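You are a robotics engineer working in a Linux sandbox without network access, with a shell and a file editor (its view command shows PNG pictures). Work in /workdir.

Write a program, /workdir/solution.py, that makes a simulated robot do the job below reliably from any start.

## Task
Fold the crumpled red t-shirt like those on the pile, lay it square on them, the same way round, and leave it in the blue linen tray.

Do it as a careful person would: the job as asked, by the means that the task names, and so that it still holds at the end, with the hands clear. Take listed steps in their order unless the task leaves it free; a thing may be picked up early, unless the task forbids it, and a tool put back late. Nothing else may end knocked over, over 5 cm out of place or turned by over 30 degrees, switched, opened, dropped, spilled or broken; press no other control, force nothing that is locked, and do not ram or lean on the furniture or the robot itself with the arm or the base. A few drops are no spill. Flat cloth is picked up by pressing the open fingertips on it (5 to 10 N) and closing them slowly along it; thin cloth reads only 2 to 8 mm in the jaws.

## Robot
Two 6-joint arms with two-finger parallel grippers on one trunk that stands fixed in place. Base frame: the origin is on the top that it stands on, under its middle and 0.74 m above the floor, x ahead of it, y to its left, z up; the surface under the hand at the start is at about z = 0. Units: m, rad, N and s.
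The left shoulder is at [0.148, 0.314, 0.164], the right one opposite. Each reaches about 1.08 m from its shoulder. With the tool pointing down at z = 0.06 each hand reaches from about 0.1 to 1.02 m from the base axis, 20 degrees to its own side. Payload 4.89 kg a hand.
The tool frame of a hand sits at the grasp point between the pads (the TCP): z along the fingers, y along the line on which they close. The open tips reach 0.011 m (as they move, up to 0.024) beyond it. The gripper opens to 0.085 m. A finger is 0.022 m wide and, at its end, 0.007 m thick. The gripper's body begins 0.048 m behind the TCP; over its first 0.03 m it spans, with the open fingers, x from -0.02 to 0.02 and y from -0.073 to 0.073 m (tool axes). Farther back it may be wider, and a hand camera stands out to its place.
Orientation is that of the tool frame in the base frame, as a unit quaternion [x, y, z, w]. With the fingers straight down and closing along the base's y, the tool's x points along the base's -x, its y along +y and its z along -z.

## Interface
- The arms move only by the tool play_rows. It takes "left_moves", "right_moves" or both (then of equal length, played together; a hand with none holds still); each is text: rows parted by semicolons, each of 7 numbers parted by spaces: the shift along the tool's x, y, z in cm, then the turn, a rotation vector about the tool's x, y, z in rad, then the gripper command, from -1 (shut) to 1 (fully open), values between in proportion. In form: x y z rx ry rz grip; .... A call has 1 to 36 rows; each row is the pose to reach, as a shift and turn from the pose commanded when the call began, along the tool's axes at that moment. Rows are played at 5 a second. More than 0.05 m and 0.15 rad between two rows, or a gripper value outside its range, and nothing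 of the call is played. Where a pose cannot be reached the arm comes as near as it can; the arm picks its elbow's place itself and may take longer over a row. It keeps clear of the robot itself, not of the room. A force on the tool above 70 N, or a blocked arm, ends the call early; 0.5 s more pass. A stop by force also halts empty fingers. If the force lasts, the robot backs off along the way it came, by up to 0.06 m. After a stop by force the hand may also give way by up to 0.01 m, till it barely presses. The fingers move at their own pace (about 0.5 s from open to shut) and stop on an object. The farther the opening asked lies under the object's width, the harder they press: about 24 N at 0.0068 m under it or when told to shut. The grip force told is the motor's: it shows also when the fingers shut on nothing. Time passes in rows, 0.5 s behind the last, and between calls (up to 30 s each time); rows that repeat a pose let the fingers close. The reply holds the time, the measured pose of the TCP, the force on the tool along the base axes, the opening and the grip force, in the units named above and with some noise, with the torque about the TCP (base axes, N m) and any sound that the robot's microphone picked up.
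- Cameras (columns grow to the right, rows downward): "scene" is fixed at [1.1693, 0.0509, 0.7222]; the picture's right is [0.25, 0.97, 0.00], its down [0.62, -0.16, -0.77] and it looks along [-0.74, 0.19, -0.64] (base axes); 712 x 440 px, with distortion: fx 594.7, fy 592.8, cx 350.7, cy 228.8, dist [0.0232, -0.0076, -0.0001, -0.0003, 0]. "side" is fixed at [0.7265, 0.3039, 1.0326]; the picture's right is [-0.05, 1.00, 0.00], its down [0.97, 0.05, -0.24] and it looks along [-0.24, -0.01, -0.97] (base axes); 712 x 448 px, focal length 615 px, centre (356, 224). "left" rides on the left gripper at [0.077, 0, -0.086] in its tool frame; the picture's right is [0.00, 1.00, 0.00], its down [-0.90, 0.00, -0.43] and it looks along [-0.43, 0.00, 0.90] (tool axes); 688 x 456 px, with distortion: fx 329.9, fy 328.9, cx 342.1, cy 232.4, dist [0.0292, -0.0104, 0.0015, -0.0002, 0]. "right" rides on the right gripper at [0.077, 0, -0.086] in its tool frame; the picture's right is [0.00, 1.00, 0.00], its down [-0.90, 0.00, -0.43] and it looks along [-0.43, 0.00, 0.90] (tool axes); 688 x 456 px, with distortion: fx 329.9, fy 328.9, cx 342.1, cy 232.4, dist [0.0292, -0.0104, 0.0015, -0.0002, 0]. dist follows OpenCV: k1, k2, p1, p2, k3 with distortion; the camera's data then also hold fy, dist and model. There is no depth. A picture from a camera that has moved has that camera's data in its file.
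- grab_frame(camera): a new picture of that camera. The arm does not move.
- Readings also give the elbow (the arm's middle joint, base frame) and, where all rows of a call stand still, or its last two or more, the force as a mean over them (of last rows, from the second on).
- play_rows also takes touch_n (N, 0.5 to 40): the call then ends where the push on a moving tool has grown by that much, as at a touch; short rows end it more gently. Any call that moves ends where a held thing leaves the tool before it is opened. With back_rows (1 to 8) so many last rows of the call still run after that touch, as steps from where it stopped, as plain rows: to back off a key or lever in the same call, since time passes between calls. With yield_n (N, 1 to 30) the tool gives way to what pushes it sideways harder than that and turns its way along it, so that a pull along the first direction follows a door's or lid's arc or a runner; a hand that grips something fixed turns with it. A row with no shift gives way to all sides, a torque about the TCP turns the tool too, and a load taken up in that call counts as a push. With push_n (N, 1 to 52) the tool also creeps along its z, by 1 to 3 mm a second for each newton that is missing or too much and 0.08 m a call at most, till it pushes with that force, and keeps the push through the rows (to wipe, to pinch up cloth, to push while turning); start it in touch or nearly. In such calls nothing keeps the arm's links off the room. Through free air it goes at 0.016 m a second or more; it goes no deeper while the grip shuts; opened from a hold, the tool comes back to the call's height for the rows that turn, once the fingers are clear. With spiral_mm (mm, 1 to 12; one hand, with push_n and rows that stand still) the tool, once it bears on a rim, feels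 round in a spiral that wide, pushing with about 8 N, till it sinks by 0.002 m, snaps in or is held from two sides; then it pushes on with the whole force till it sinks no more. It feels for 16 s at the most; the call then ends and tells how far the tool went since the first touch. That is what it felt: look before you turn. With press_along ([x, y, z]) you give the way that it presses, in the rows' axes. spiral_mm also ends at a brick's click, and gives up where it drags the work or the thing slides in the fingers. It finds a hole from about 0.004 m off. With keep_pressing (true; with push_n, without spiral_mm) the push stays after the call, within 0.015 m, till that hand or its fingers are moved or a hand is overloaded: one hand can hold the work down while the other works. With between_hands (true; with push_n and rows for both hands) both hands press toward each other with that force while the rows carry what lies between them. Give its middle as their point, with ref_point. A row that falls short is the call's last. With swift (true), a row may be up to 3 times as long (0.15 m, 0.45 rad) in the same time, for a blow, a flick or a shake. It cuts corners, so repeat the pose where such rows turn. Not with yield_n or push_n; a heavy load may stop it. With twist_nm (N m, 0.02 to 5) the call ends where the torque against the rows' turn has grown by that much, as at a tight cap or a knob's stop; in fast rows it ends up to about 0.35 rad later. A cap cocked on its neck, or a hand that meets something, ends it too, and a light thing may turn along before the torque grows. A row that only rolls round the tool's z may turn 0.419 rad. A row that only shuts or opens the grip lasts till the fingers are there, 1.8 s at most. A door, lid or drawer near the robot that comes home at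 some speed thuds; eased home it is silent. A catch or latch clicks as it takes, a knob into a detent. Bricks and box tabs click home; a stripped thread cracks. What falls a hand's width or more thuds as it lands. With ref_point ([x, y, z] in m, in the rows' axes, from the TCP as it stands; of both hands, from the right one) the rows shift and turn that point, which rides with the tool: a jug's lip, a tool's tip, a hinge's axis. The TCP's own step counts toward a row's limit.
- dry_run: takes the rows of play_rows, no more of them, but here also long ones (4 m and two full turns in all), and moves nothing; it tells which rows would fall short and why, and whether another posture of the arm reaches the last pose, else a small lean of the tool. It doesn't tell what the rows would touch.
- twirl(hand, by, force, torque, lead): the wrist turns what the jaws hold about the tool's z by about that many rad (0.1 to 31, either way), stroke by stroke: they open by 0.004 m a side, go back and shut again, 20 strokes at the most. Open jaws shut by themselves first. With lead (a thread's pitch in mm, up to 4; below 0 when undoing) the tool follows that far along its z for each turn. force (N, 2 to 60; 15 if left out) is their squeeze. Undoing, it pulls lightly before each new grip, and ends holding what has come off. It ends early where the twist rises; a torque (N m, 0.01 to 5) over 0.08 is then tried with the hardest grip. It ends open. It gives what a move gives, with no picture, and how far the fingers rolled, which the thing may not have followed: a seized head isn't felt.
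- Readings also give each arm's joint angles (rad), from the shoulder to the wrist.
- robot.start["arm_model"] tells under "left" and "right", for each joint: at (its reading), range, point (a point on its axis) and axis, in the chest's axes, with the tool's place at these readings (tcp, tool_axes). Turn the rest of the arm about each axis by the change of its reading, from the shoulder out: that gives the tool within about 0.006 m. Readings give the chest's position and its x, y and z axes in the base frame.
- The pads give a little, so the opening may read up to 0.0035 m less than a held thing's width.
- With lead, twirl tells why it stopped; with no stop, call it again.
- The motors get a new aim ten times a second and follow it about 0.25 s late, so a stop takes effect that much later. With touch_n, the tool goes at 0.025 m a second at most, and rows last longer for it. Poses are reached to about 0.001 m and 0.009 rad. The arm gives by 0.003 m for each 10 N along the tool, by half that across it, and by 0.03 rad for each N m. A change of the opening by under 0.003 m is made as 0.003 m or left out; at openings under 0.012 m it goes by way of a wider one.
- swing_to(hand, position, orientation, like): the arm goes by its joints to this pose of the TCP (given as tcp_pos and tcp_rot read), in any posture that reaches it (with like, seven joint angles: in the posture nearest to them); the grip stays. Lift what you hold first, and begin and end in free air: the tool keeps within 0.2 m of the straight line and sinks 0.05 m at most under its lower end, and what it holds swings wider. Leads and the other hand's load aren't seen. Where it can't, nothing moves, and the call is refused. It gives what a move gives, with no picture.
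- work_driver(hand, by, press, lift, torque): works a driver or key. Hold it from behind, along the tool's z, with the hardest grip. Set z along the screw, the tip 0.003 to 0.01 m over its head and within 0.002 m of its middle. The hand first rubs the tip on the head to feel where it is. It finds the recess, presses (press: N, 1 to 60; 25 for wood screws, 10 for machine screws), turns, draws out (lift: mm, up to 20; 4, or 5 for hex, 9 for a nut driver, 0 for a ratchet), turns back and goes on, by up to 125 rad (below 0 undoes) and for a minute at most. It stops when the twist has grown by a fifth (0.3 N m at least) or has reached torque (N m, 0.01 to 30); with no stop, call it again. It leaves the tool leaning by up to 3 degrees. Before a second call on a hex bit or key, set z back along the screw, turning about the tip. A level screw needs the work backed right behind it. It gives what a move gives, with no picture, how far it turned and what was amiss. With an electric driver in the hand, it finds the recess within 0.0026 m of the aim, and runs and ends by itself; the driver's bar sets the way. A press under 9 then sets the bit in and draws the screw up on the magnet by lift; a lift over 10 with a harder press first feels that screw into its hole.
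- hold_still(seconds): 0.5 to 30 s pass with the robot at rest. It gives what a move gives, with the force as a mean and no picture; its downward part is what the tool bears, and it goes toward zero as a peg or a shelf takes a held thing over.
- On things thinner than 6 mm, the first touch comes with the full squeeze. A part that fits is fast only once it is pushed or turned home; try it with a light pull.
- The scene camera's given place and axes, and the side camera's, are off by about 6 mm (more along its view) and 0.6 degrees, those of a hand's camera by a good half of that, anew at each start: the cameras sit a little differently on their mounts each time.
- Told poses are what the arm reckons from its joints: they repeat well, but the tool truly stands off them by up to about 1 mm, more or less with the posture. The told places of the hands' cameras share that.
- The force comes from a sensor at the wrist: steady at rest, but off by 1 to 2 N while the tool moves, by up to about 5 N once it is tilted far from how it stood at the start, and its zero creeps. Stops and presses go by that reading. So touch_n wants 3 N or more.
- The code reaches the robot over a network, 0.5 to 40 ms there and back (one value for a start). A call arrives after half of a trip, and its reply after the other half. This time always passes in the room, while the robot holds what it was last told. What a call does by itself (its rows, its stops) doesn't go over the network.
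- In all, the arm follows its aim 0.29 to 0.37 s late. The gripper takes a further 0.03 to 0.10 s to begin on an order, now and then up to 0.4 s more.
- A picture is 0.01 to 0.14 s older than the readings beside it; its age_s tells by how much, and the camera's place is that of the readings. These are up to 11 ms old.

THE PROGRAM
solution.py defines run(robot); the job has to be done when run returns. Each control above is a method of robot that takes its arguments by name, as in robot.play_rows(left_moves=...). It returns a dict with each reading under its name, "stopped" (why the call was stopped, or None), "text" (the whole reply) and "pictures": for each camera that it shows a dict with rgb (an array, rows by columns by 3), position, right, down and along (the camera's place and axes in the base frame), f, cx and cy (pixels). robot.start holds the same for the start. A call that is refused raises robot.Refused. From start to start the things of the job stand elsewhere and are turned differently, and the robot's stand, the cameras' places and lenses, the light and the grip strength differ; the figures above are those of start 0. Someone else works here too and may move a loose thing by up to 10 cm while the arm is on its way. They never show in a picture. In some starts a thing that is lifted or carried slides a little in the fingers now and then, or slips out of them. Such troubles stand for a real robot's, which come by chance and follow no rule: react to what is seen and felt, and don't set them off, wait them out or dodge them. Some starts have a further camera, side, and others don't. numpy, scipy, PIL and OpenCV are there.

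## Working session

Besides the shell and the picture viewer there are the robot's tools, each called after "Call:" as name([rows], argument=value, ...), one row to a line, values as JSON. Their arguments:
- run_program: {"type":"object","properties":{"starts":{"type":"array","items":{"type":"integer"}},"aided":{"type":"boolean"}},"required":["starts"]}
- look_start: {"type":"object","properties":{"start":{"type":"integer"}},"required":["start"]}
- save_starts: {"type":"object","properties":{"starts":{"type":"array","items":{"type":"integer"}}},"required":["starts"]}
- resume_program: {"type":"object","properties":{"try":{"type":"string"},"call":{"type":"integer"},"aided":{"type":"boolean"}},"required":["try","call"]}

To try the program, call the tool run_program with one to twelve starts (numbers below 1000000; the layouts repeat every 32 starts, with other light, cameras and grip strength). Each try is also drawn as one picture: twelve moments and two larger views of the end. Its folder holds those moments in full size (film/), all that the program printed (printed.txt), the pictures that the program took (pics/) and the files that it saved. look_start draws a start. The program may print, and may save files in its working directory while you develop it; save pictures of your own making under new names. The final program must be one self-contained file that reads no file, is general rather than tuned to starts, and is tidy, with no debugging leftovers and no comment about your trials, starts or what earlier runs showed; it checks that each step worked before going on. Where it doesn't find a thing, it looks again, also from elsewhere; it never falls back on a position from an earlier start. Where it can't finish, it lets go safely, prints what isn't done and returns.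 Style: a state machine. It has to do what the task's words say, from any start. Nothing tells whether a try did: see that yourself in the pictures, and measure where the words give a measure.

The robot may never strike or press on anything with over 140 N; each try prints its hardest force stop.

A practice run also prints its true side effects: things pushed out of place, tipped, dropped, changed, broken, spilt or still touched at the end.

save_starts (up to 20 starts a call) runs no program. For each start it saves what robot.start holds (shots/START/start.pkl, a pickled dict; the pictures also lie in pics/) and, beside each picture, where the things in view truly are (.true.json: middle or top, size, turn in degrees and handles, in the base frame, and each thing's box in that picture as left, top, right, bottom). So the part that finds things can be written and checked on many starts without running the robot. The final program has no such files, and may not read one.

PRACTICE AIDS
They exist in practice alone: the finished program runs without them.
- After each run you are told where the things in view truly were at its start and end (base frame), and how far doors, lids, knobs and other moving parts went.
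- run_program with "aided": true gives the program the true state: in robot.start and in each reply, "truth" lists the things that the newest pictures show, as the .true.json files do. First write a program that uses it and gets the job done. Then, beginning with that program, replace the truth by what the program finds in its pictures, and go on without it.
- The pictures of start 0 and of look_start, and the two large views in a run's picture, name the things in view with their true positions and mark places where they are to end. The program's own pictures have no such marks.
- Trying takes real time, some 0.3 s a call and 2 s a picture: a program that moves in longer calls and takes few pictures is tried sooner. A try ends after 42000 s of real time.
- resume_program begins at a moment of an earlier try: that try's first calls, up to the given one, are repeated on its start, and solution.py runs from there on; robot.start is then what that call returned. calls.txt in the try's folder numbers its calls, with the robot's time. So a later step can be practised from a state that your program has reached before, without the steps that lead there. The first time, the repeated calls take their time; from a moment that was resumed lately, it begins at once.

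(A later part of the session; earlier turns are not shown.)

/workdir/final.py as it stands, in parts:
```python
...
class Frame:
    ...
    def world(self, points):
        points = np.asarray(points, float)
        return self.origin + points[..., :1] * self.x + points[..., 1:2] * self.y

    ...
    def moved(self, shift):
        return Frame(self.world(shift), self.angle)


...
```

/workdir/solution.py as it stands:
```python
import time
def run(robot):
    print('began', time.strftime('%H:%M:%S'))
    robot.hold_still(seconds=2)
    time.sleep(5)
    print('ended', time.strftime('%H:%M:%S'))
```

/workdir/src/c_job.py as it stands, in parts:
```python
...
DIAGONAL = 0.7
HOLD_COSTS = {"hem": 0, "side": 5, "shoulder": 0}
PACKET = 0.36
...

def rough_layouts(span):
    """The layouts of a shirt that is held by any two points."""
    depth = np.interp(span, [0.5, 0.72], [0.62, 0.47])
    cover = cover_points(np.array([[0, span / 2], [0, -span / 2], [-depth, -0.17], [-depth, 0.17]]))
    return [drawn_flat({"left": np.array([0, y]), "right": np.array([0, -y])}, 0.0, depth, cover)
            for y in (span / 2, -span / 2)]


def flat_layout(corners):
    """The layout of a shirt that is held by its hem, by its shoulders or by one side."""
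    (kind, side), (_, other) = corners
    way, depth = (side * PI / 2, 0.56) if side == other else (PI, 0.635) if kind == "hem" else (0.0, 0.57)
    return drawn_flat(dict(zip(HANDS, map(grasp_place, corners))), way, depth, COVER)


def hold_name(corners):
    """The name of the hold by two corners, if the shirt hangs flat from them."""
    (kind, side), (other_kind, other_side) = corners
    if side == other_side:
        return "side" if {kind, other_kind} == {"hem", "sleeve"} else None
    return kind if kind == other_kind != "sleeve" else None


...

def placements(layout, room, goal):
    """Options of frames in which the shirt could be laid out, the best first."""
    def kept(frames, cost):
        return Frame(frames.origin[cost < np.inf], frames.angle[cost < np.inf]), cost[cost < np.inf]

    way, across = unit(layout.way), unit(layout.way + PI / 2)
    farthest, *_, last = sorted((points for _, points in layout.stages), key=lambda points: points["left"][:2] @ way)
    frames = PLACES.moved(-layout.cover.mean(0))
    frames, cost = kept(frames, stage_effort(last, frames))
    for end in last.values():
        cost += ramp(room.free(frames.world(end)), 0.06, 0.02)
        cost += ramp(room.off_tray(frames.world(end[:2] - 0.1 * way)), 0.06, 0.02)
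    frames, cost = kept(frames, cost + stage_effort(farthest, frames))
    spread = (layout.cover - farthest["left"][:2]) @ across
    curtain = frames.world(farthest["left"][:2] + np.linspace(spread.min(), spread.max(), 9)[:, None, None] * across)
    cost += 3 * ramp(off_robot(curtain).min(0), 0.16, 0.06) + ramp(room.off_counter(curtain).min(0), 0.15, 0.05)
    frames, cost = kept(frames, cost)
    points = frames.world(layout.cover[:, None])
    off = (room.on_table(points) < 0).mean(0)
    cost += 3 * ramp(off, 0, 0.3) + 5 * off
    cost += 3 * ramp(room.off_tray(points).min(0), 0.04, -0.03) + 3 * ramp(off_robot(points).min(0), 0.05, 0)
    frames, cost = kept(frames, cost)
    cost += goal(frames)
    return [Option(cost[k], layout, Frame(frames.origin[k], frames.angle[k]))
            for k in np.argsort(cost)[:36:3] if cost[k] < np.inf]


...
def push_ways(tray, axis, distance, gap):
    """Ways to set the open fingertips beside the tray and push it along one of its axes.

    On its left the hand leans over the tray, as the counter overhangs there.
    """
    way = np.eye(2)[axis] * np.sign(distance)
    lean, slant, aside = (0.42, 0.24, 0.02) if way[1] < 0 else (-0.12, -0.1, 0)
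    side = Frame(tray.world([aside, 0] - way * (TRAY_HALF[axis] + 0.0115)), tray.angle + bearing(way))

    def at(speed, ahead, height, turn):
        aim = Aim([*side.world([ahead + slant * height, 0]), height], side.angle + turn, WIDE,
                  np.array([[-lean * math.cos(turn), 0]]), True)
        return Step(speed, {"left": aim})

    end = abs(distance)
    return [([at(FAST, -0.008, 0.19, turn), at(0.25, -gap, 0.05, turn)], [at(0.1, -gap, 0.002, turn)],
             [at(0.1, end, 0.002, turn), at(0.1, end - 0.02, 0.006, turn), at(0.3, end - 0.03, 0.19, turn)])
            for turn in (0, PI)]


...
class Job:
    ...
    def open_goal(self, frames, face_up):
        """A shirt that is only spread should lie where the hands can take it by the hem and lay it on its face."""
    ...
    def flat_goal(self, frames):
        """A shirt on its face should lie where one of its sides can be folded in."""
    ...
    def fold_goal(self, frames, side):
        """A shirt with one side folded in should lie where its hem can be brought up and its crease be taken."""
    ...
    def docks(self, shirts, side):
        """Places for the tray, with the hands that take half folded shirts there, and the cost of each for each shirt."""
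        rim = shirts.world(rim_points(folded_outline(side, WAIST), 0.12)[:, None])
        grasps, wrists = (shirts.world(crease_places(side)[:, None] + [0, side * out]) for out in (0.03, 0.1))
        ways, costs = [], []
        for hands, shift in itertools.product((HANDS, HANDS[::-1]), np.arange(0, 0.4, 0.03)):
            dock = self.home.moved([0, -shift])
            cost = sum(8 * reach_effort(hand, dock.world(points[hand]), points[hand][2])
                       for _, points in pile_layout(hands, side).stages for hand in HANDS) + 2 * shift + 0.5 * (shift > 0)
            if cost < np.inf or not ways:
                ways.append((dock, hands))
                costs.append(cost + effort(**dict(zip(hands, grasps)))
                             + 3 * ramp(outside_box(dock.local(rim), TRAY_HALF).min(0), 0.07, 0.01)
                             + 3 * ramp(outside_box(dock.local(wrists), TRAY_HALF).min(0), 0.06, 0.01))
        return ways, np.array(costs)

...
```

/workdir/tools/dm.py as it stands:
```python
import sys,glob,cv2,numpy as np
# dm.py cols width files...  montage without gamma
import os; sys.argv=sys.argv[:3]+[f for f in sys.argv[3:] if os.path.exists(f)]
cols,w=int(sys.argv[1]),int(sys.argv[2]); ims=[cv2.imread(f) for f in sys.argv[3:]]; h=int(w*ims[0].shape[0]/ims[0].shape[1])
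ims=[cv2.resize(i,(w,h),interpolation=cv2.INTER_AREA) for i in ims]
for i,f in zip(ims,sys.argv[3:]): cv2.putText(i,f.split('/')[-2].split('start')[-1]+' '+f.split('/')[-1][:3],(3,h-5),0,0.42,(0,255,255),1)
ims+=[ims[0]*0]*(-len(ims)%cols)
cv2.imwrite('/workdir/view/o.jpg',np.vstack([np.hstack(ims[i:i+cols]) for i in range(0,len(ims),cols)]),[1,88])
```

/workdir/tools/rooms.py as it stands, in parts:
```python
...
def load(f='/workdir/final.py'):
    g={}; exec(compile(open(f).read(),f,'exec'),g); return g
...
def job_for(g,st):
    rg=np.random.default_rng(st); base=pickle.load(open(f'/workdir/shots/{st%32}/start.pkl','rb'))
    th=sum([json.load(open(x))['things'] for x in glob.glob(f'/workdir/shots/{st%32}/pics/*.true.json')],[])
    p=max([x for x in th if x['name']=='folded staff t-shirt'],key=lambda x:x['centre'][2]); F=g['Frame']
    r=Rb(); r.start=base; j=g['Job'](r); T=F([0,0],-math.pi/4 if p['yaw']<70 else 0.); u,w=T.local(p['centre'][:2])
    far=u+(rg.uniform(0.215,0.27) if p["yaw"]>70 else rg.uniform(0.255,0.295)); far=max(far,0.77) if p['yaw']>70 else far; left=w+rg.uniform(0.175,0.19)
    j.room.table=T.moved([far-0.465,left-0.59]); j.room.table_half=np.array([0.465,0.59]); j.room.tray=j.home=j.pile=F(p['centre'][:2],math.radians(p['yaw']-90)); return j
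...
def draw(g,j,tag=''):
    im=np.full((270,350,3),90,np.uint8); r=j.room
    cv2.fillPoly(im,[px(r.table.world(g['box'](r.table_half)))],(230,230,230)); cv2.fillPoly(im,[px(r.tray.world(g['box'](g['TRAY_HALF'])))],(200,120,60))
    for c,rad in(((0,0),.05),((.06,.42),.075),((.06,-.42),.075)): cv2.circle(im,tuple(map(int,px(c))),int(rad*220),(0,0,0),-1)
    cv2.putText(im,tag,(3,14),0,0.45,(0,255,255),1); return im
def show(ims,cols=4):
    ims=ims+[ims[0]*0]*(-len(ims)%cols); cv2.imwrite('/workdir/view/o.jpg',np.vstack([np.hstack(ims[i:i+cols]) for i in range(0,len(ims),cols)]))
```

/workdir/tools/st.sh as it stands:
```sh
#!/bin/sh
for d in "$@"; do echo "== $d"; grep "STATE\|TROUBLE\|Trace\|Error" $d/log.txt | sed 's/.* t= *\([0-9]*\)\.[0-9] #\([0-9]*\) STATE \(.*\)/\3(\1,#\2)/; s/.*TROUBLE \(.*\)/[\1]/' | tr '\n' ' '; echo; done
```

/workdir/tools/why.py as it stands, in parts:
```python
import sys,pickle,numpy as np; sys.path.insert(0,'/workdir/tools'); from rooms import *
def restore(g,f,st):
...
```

View /workdir/view/o.jpg

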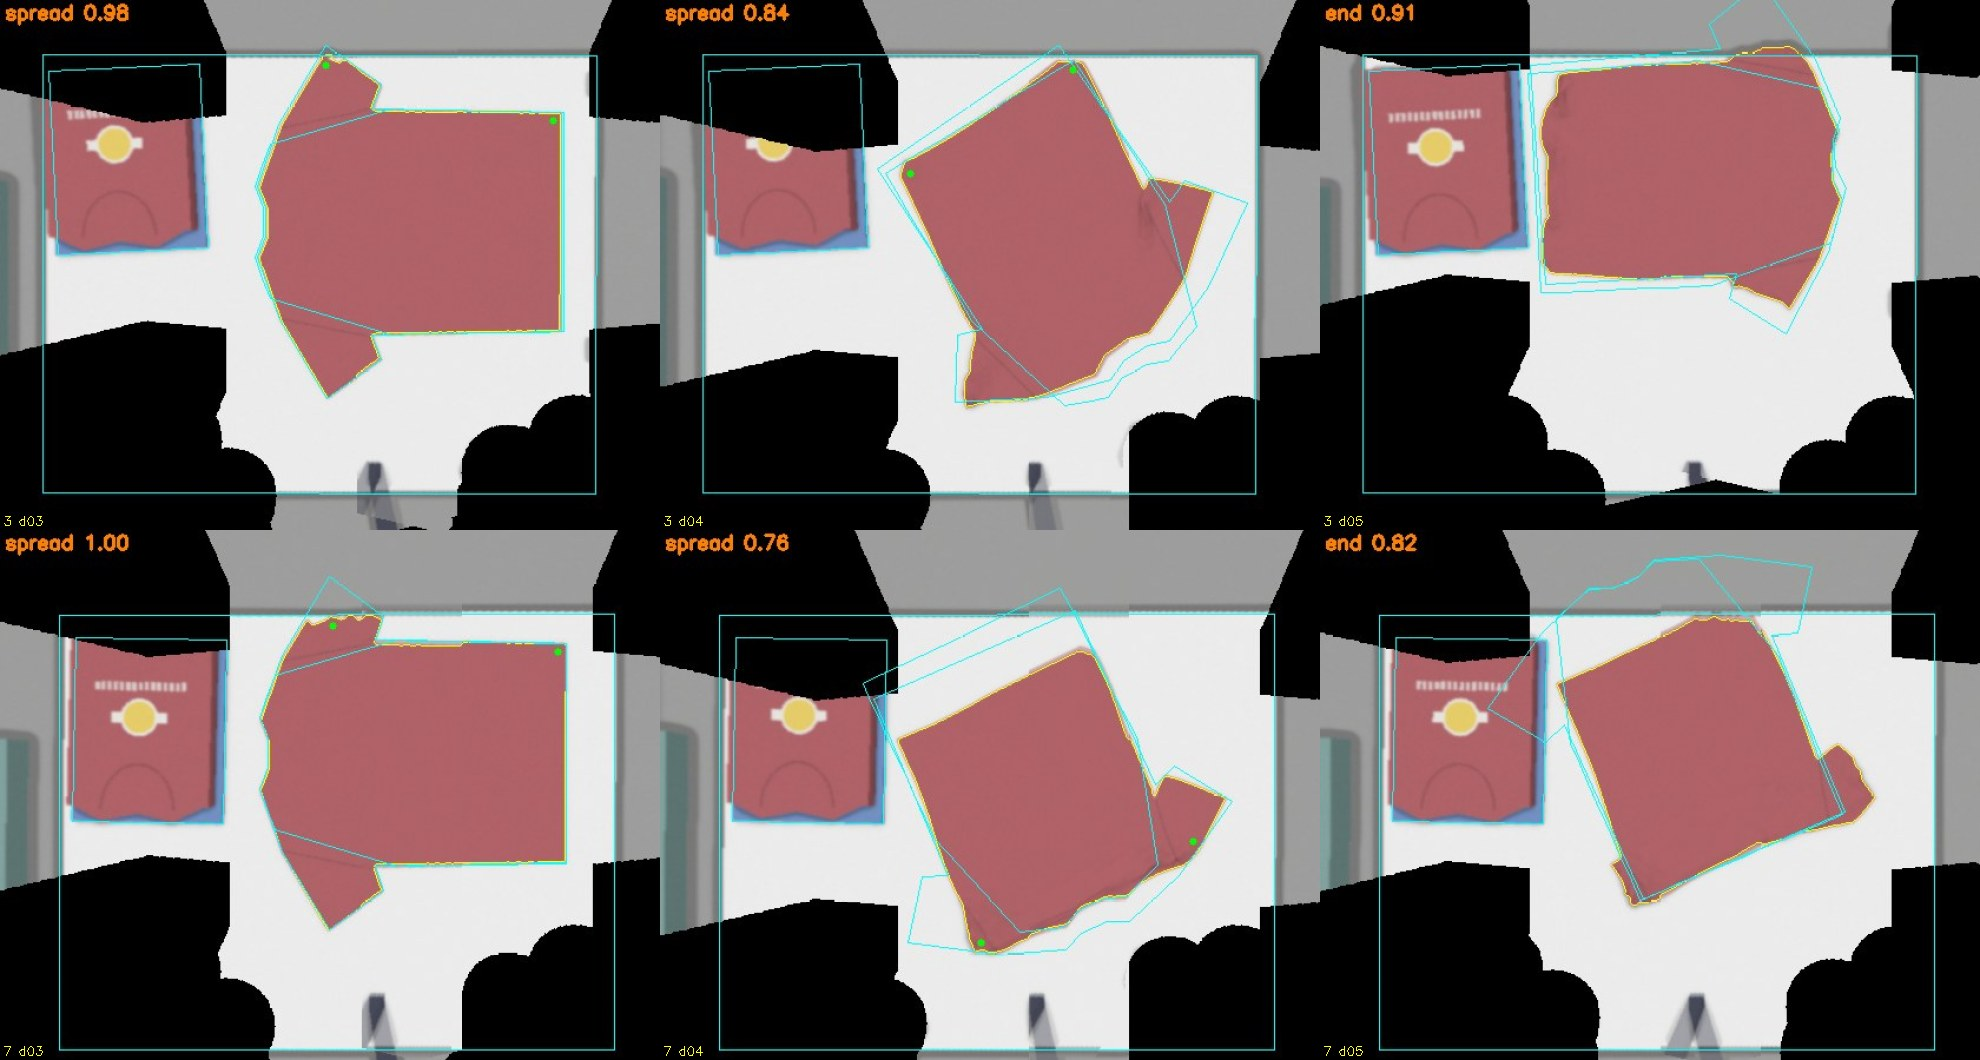

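```bash
cd /workdir; cat > tools/pl.py <<'E'
import sys,time,itertools; sys.path.insert(0,'/workdir/tools'); from rooms import *
g=load(); ims=[]
def put(j,tag,opts,outline,dock=False):
    im=draw(g,j,tag+(f' {opts[0].cost:.1f}' if opts else ' -'))
    if opts:
        o=opts[0]; F=o.frame; cv2.polylines(im,[px(F.world(outline))],True,(0,0,200),2)
        for h,cc in(('left',(0,200,0)),('right',(0,140,255))):
            P=px([F.world(p[h]) for _,p in o.layout.stages]); cv2.polylines(im,[P],False,cc,1); cv2.circle(im,tuple(map(int,P[-1])),3,cc,-1)
        if dock:
            F1=g['Frame']([F.origin],np.array([F.angle])); t=''
            for side in(1,-1): t+=f' {side}:{j.fold_goal(F1,side)[0]:.1f}'
            side=min((1,-1),key=lambda s:j.fold_goal(F1,s)[0]); d,c=j.docks(F,side); D,hs=d[c.argmin()]; cv2.polylines(im,[px(D.world(g['box'](g['TRAY_HALF'])))],True,(200,60,0),1); cv2.putText(im,f'{hs[0]} {c.min():.1f} {t} flat {j.flat_goal(F1)[0]:.1f}',(3,262),0,0.42,(0,255,255),1)
            cv2.polylines(im,[px(F.world(g['folded_outline'](side,g['WAIST'])))],True,(200,0,200),1)
    ims.append(im)
for a in sys.argv[1:]:
    st,*b=a.split(':'); st=int(st); j=job_for(g,st); j.room.tray=j.home.moved([-float(b[0]),-float(b[1]) if len(b)>1 else 0]) if b else j.home; j.span=0.76; t=time.time()
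    put(j,f'{st} diag',sorted([o for L in g['rough_layouts'](0.76) for o in g['placements'](L,j.room,j.diagonal_goal)],key=lambda o:o.cost),np.array([[0,.38],[0,-.38],[-.42,-.12],[-.42,.12]]))
    j.finals={c:g['placements'](g['flat_layout'](c),j.room,j.flat_goal) for c in itertools.permutations(g['CORNERS'],2) if g['hold_name'](c) in('hem','side')}
    for c,o in j.finals.items():
        if g['hold_name'](c)=='hem': put(j,f'hem L{c[0][1]}',o,g['OUTLINE'],True)
    put(j,'side',min([o for c,o in j.finals.items() if g['hold_name'](c)=='side' and o] or [[]],key=lambda o:o[0].cost if o else 0),g['OUTLINE'],True)
    o=[g['placements'](g['flat_layout']((('shoulder',s),('shoulder',-s))),j.room,lambda f:j.open_goal(f,False)) for s in(1,-1)]
    put(j,'shoulder',sorted(o[0]+o[1],key=lambda o:o.cost),g['OUTLINE'])
    print(st,round(time.time()-t,1),end='; ')
show(ims,5)
E
python3 tools/pl.py 3 7 21 0 22
```

```text
3 1.2; 7 1.1; 21 1.4; 0 1.1; 22 1.3; 
```

View /workdir/view/o.jpg

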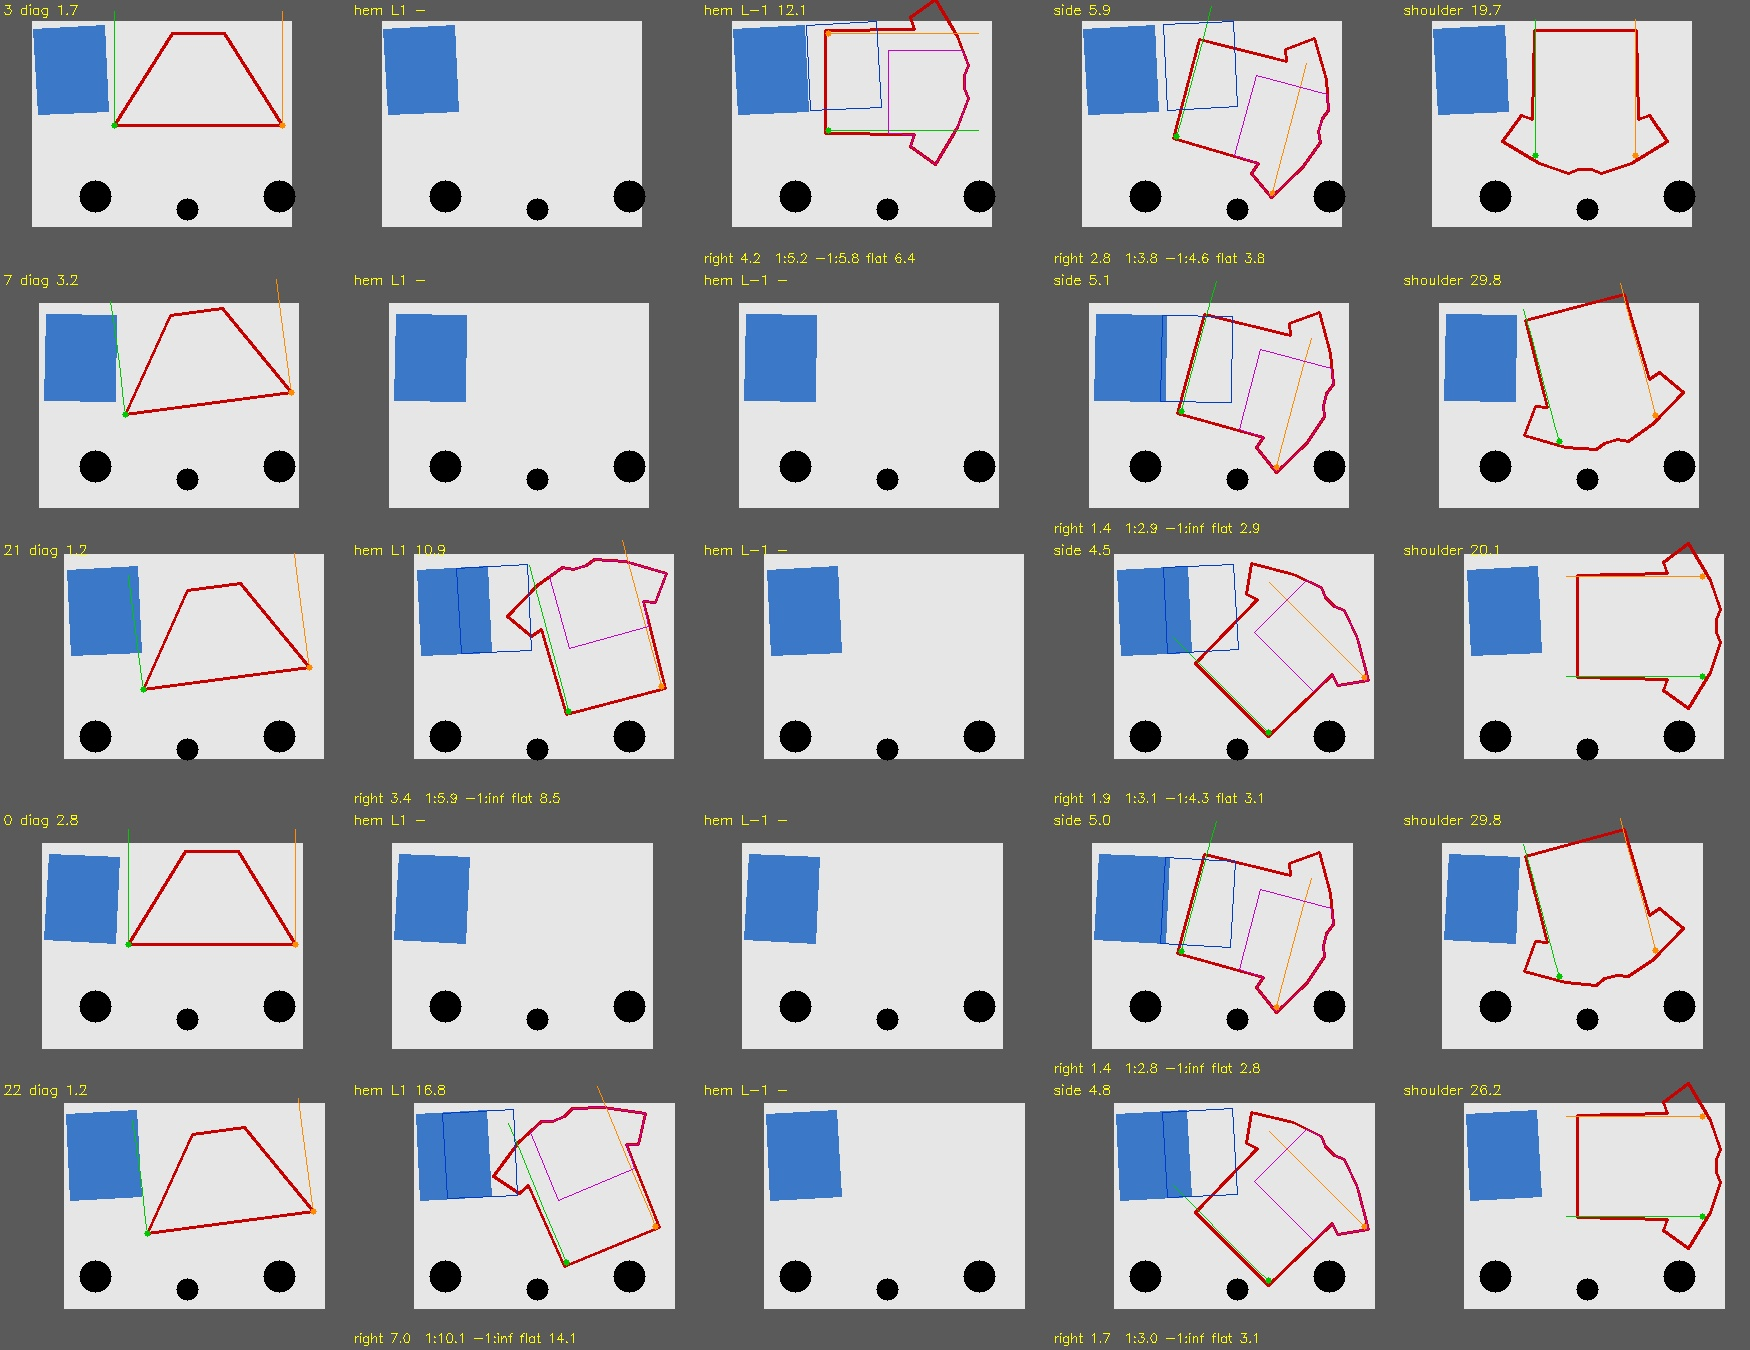

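```bash
cd /workdir; sh tools/st.sh runs/009_* runs/008_*; for d in runs/009_* runs/008_*; do echo $d; ls $d | grep '^d' | tr '\n' ' '; echo; done; ls src_F; grep -n "def \|^class" src_F/c_job.py | head -80
```

```text
== runs/009_start12
survey(0,#0) pull_out(4,#5) trail(18,#12) take_far_end(26,#14) lay_open(47,#24) assess(56,#29) spread(59,#32) fold_hem(86,#39) measure(103,#47) fetch_tray(106,#50) [fetch_tray the tray does not go where it is pushed] recover(156,#80) 
== runs/009_start2
survey(0,#0) pull_out(4,#5) trail(14,#12) take_far_end(21,#14) trail(36,#24) take_far_end(42,#26) lay_open(60,#36) assess(69,#41) spread(72,#44) fold_hem(98,#51) spread(100,#54) pull_out(100,#54) trail(109,#58) take_far_end(116,#60) lay_open(136,#70) assess(145,#75) spread(148,#78) fold_hem(172,#85) measure(192,#93) fetch_tray(195,#96) [fetch_tray the arms cannot make the move] recover(221,#113) 
== runs/009_start21
survey(0,#0) pull_out(4,#5) trail(18,#12) take_far_end(25,#14) trail(39,#24) take_far_end(46,#26) lay_open(65,#36) assess(73,#41) spread(77,#44) assess(101,#51) spread(104,#54) fold_hem(126,#61) measure(144,#69) fetch_tray(147,#72) drape(160,#79) [drape the arms cannot take the shirt to the pile] recover(160,#79) 
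== runs/009_start3
survey(0,#0) pull_out(4,#5) trail(15,#12) take_far_end(22,#14) trail(36,#24) take_far_end(42,#26) lay_open(57,#36) assess(65,#41) spread(68,#44) fold_hem(96,#51) spread(100,#54) fold_hem(125,#61) measure(143,#69) fetch_tray(145,#72) drape(161,#79) check(183,#86) finish(185,#89) 
== runs/008_start0
survey(0,#0) make_room(4,#5) assess(4,#5) pull_out(8,#8) trail(19,#15) take_far_end(26,#17) lay_open(42,#27) assess(51,#30) pull_out(54,#33) trail(64,#40) take_far_end(71,#42) lay_open(89,#52) assess(99,#55) spread(103,#58) assess(134,#67) spread(138,#70) [spread stopped in row 3 (left hand): the held thing left the tool; the commanded pose is now the measured one] recover(146,#72) make_room(147,#73) assess(147,#73) spread(151,#76) assess(179,#85) spread(182,#88) 
== runs/008_start1
survey(0,#0) make_room(4,#5) assess(4,#5) pull_out(8,#8) trail(21,#15) take_far_end(29,#17) trail(47,#27) take_far_end(54,#29) lay_open(74,#39) assess(83,#42) spread(86,#45) assess(114,#54) fold_side(119,#57) fold_across(139,#62) measure(155,#70) fetch_tray(157,#73) [fetch_tray the tray does not go where it is pushed] recover(204,#98) 
== runs/008_start22
survey(0,#0) make_room(4,#5) assess(4,#5) pull_out(8,#8) trail(22,#15) take_far_end(30,#17) lay_open(47,#27) assess(56,#30) spread(60,#33) assess(86,#42) spread(89,#45) assess(113,#54) fold_side(116,#57) fold_across(136,#62) measure(158,#70) fetch_tray(161,#73) drape(173,#80) check(193,#87) finish(196,#89) 
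== runs/008_start7
survey(0,#0) make_room(4,#5) assess(4,#5) pull_out(8,#8) trail(22,#15) take_far_end(29,#17) lay_open(48,#27) assess(57,#30) pull_out(60,#33) trail(70,#37) take_far_end(77,#39) lay_open(93,#49) assess(101,#52) spread(104,#55) assess(133,#64) spread(136,#67) assess(165,#76) fold_side(168,#79) fold_across(186,#84) measure(203,#92) fetch_tray(205,#95) drape(228,#107) check(248,#114) finish(251,#116) [finish the tray is not in sight] recover(267,#125) 
runs/009_start12
d01_pile.jpg d02_table.jpg d03_pull_out.jpg d04_take_far_end.jpg d05_spread.jpg d06_fold_hem.jpg d07_end.jpg 
runs/009_start2
d01_pile.jpg d02_table.jpg d03_pull_out.jpg d04_take_far_end.jpg d05_take_far_end.jpg d06_spread.jpg d07_pull_out.jpg d08_take_far_end.jpg d09_spread.jpg d10_fold_hem.jpg d11_end.jpg 
runs/009_start21
d01_pile.jpg d02_table.jpg d03_pull_out.jpg d04_take_far_end.jpg d05_take_far_end.jpg d06_spread.jpg d07_spread.jpg d08_fold_hem.jpg d09_pile.jpg d10_end.jpg 
runs/009_start3
d01_pile.jpg d02_table.jpg d03_pull_out.jpg d04_take_far_end.jpg d05_take_far_end.jpg d06_spread.jpg d07_spread.jpg d08_fold_hem.jpg d09_pile.jpg d10_drape.jpg d11_check.jpg 
runs/008_start0
d01_pile.jpg d02_table.jpg d03_pull_out.jpg d04_take_far_end.jpg d05_pull_out.jpg d06_pull_out.jpg d07_take_far_end.jpg d08_spread.jpg d09_spread.jpg d10_spread.jpg d11_end.jpg 
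runs/008_start1
d01_pile.jpg d02_table.jpg d03_pull_out.jpg d04_take_far_end.jpg d05_take_far_end.jpg d06_spread.jpg d07_fold_side.jpg d08_fold_across.jpg d09_end.jpg 
runs/008_start22
d01_pile.jpg d02_table.jpg d03_pull_out.jpg d04_take_far_end.jpg d05_spread.jpg d06_spread.jpg d07_fold_side.jpg d08_fold_across.jpg d09_pile.jpg d10_drape.jpg d11_check.jpg 
runs/008_start7
d01_pile.jpg d02_table.jpg d03_pull_out.jpg d04_take_far_end.jpg d05_pull_out.jpg d06_take_far_end.jpg d07_spread.jpg d08_spread.jpg d09_fold_side.jpg d10_fold_across.jpg d11_pile.jpg d12_drape.jpg d13_check.jpg 
a_arms.py
b_eyes.py
c_job.py
dev.py
27:def ramp(value, easy, limit):
32:def reach_effort(hand, point, height=0.0):
39:def effort(left, right, heights=(0.0, 0.0)):
45:def either_way(*pairs):
50:def drawn_flat(ends, way, depth, cover):
60:def draped(ends, way, path, cover, ground=0.0):
66:def rough_layouts(span):
74:def flat_layout(corners):
81:def crease_places(side):
86:def tuck_layout(hands, side, span):
92:def waist_places():
98:def pile_layout(span):
104:def stage_effort(points, frames):
108:def placements(layout, room, goal):
110:    def kept(frames, cost):
136:def trail_lines(hand, room):
150:def pair_step(speed, left, right, grip=SHUT, leans=ANY_LEAN, pause=0.0):
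156:def lifted(points, height):
160:def descent(points, height=0.003):
166:def spaced(middle, angle, span, height):
170:def carry_steps(points, middle, target, clearance):
186:def lay_legs(points, middle, layout, frame):
200:def push_ways(tray, axis, distance, gap):
210:    def at(speed, ahead, height, turn):
221:def camera_aim(place, target, yaw):
229:def rest_aim(hand):
235:class Job:
238:    def __init__(self, robot):
252:    def look(self, targets, height, keep=()):
267:    def look_around(self, centre, height=0.68, spread=0.17):
271:    def see_cloth(self, height=0.68, spread=0.17):
287:    def see_tray(self):
299:    def first_way(self, ways, **options):
313:    def stretch(self, limit):
321:    def lay(self, options, middle, twists=(0.0,)):
344:    def move_tray(self, target):
368:    def diagonal_goal(self, frames):
374:    def open_goal(self, frames):
380:    def tuck_goal(self, frames, sides):
390:    def docks(self, strips):
399:    def strip_goal(self, frames):
407:    def survey(self):
426:    def assess(self):
438:    def pull_out(self):
460:    def trail(self):
478:    def take_far_end(self):
503:    def lay_open(self):
511:    def spread(self):
531:    def tuck(self):
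553:    def measure(self):
566:    def fetch_tray(self):
572:    def place(self):
579:    def check(self):
584:    def finish(self):
591:    def recover(self):
610:def run(robot):
```

```bash
cd /workdir; rm -f view/o.jpg; python3 tools/dm.py 4 520 runs/008_start1/d0[678]* runs/008_start1/d09* runs/008_start22/d0[5678]* runs/008_start7/d0[789]* runs/008_start7/d10* runs/008_start0/d08* runs/008_start0/d09* runs/008_start0/d1[01]*
```

```text
(no output)
```

View /workdir/view/o.jpg

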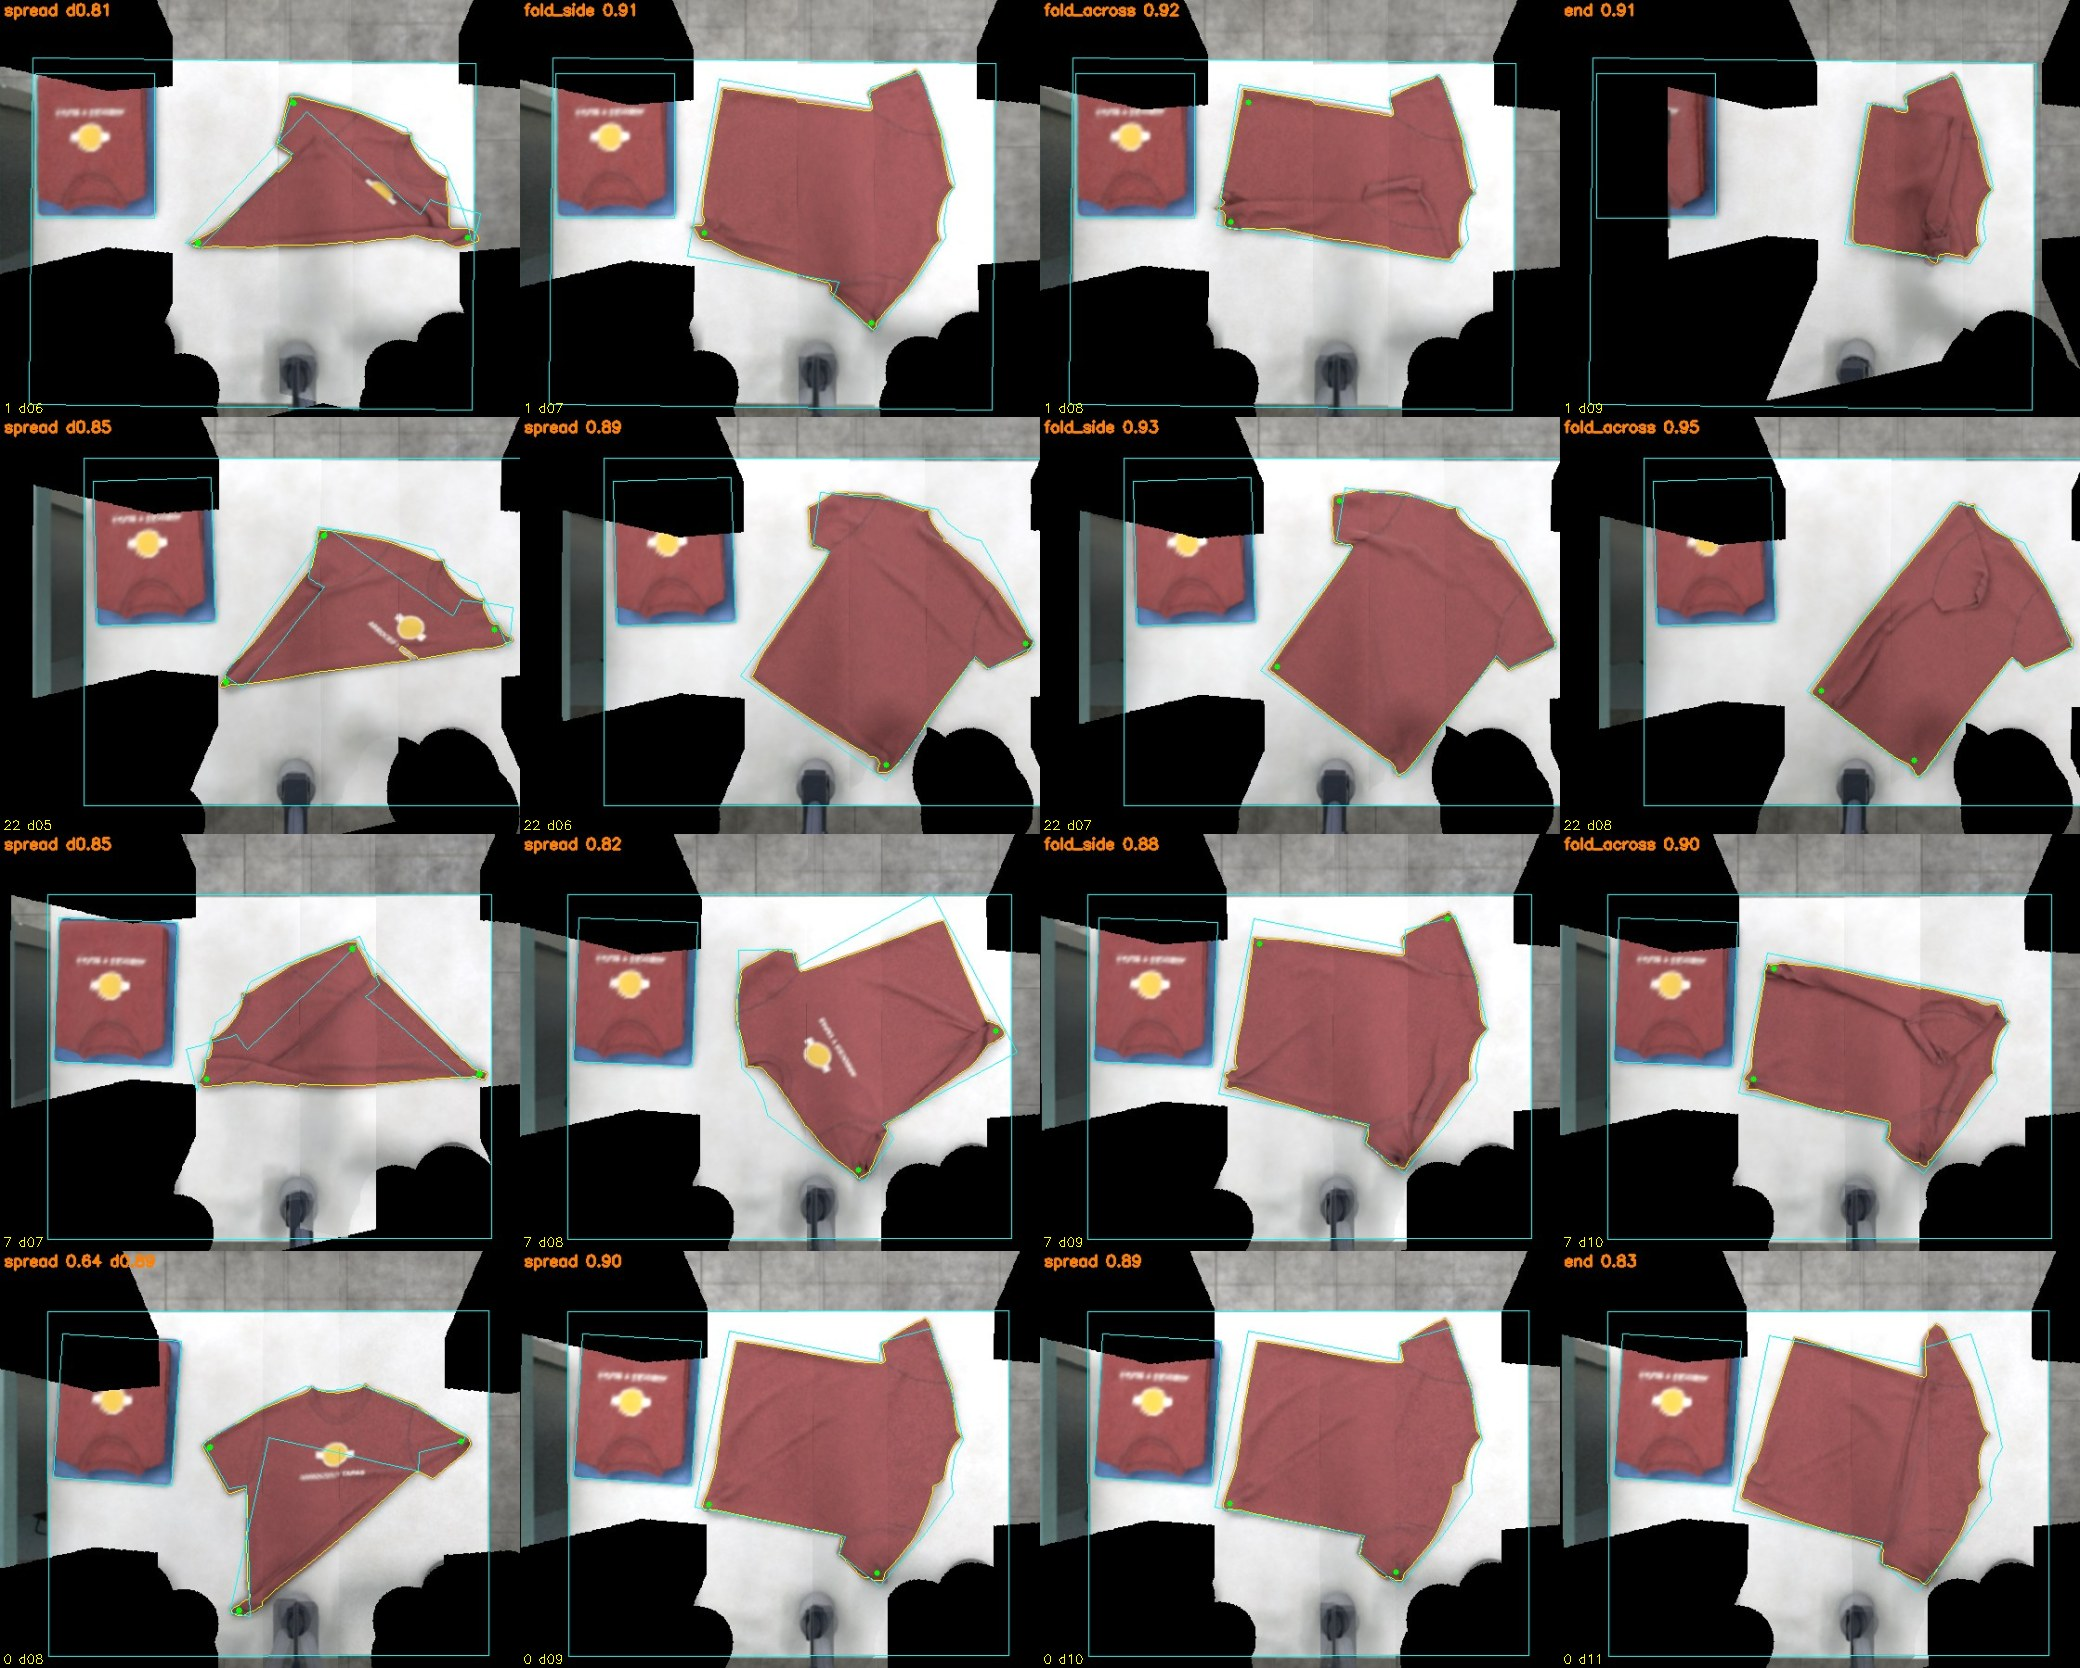

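```bash
cd /workdir; grep -n "lead" src_v1/c_job.py src_v2/c_job.py | cut -c1-220; grep -n -A16 "^def drawn_flat" runs/008_start1/solution.py runs/009_start3/solution.py | cut -d- -f3- | cut -c1-170; grep -n -A12 "^def flat_layout\|^def side_layout" runs/008_start1/solution.py runs/009_start3/solution.py | cut -d- -f3- | cut -c1-170; rm -f view/o.jpg; python3 tools/dm.py 4 520 runs/009_start12/d0[567]* runs/009_start2/d0[679]* runs/009_start2/d1[01]* runs/009_start21/d0[678]* runs/009_start21/d10* runs/009_start3/d0[678]* runs/009_start3/d10*
```

```text
src_v1/c_job.py:100:    leads = {hand: end @ way - min(e @ way for e in layout.ends.values()) for hand, end in layout.ends.items()}
src_v1/c_job.py:101:    return {hand: np.array([*(layout.ends[hand] + (leads[hand] * (math.cos(slope) - 1) - back) * way),
src_v1/c_job.py:102:                            height + leads[hand] * math.sin(slope)]) for hand in HANDS}
src_v2/c_job.py:51:    leads = {hand: end @ unit(way) - min(e @ unit(way) for e in ends.values()) for hand, end in ends.items()}
src_v2/c_job.py:54:    return Layout([(speed, {hand: np.array([*(ends[hand] + (leads[hand] * (math.cos(slope) - 1) - back) * unit(way)),
src_v2/c_job.py:55:                                            height + leads[hand] * math.sin(slope)]) for hand in HANDS})
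runs/009_start3/solution.py:832:def drawn_flat(ends, way, depth, cover):
    """The layout of a shirt that hangs by two points and is drawn over the table until they are at their ends."""
    leads = {hand: end @ unit(way) - min(e @ unit(way) for e in ends.values()) for hand, end in ends.items()}
    path = [(CARRY, depth + 0.05, depth + 0.04, PI / 2), (CARRY, 0.88 * depth, 0.66 * depth, 1.0),
            (0.38, 0.42 * depth, 0.29 * depth, 0.5), (0.3, 0.06, 0.035, 0.1), (SLOW, 0, 0.01, 0)]
    return Layout([(speed, {hand: np.array([*(ends[hand] + (leads[hand] * (math.cos(slope) - 1) - back) * unit(way)),
                                            height + leads[hand] * math.sin(slope)]) for hand in HANDS})
                   for speed, back, height, slope in path], way, cover)


def turned_over(starts, ends, rise, height):
    """The stages that take two held points over to their ends in low arcs."""
    return [(SLOW if angle > 3 else 0.28,
             {hand: np.array([*(start + (ends[hand] - start) * (1 - math.cos(angle)) / 2),
                              height + rise * length(ends[hand] - start) * math.sin(angle)])
              for hand, start in starts.items()}) for angle in np.linspace(0, PI, 7)[1:]]

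runs/008_start1/solution.py:895:def flat_layout(corners):
    """The layout of a shirt that is held by both corners of its hem, or by those of one side."""
    (_, side), (_, other) = corners.values()
    way, depth = (side * PI / 2, 0.55) if side == other else (PI, 0.65)
    return Layout({hand: grasp_place(corner) for hand, corner in corners.items()}, way, depth, COVER)


def rough_layouts(span):
    """The layouts of a shirt that is held by any two points."""
    depth = np.interp(span, [0.5, 0.72], [0.62, 0.47])
    cover = cover_points(np.array([[0, span / 2], [0, -span / 2], [-depth, -0.17], [-depth, 0.17]]))
    return [Layout({"left": np.array([0, y]), "right": np.array([0, -y])}, 0.0, depth, cover)
            for y in (span / 2, -span / 2)]

runs/009_start3/solution.py:858:def flat_layout(corners):
    """The layout of a shirt that is held by both corners of its hem, or by those of one side."""
    (_, side), (_, other) = corners
    way, depth = (side * PI / 2, 0.56) if side == other else (PI, 0.63)
    return drawn_flat(dict(zip(HANDS, map(grasp_place, corners))), way, depth, COVER)


runs/009_start3/solution.py:865:def side_layout(corners):
    """The layout of a shirt that is held by the corners of one side, which is folded in once the shirt lies flat."""
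    flat = flat_layout(corners)
    starts = dict(zip(HANDS, map(grasp_place, corners)))
    ends = {hand: np.array([x, np.sign(y) * (2 * SIDE_FOLD + GATHER) - y]) for hand, (x, y) in starts.items()}
    return flat._replace(stages=flat.stages + turned_over(starts, ends, 0.27, 0.012))


def hem_places(side):
    """Where the hem is pinched once one side is folded in."""
    return np.array([[INSET, side * (SIDE_FOLD - INSET)], [INSET, -side * 0.2]])
```

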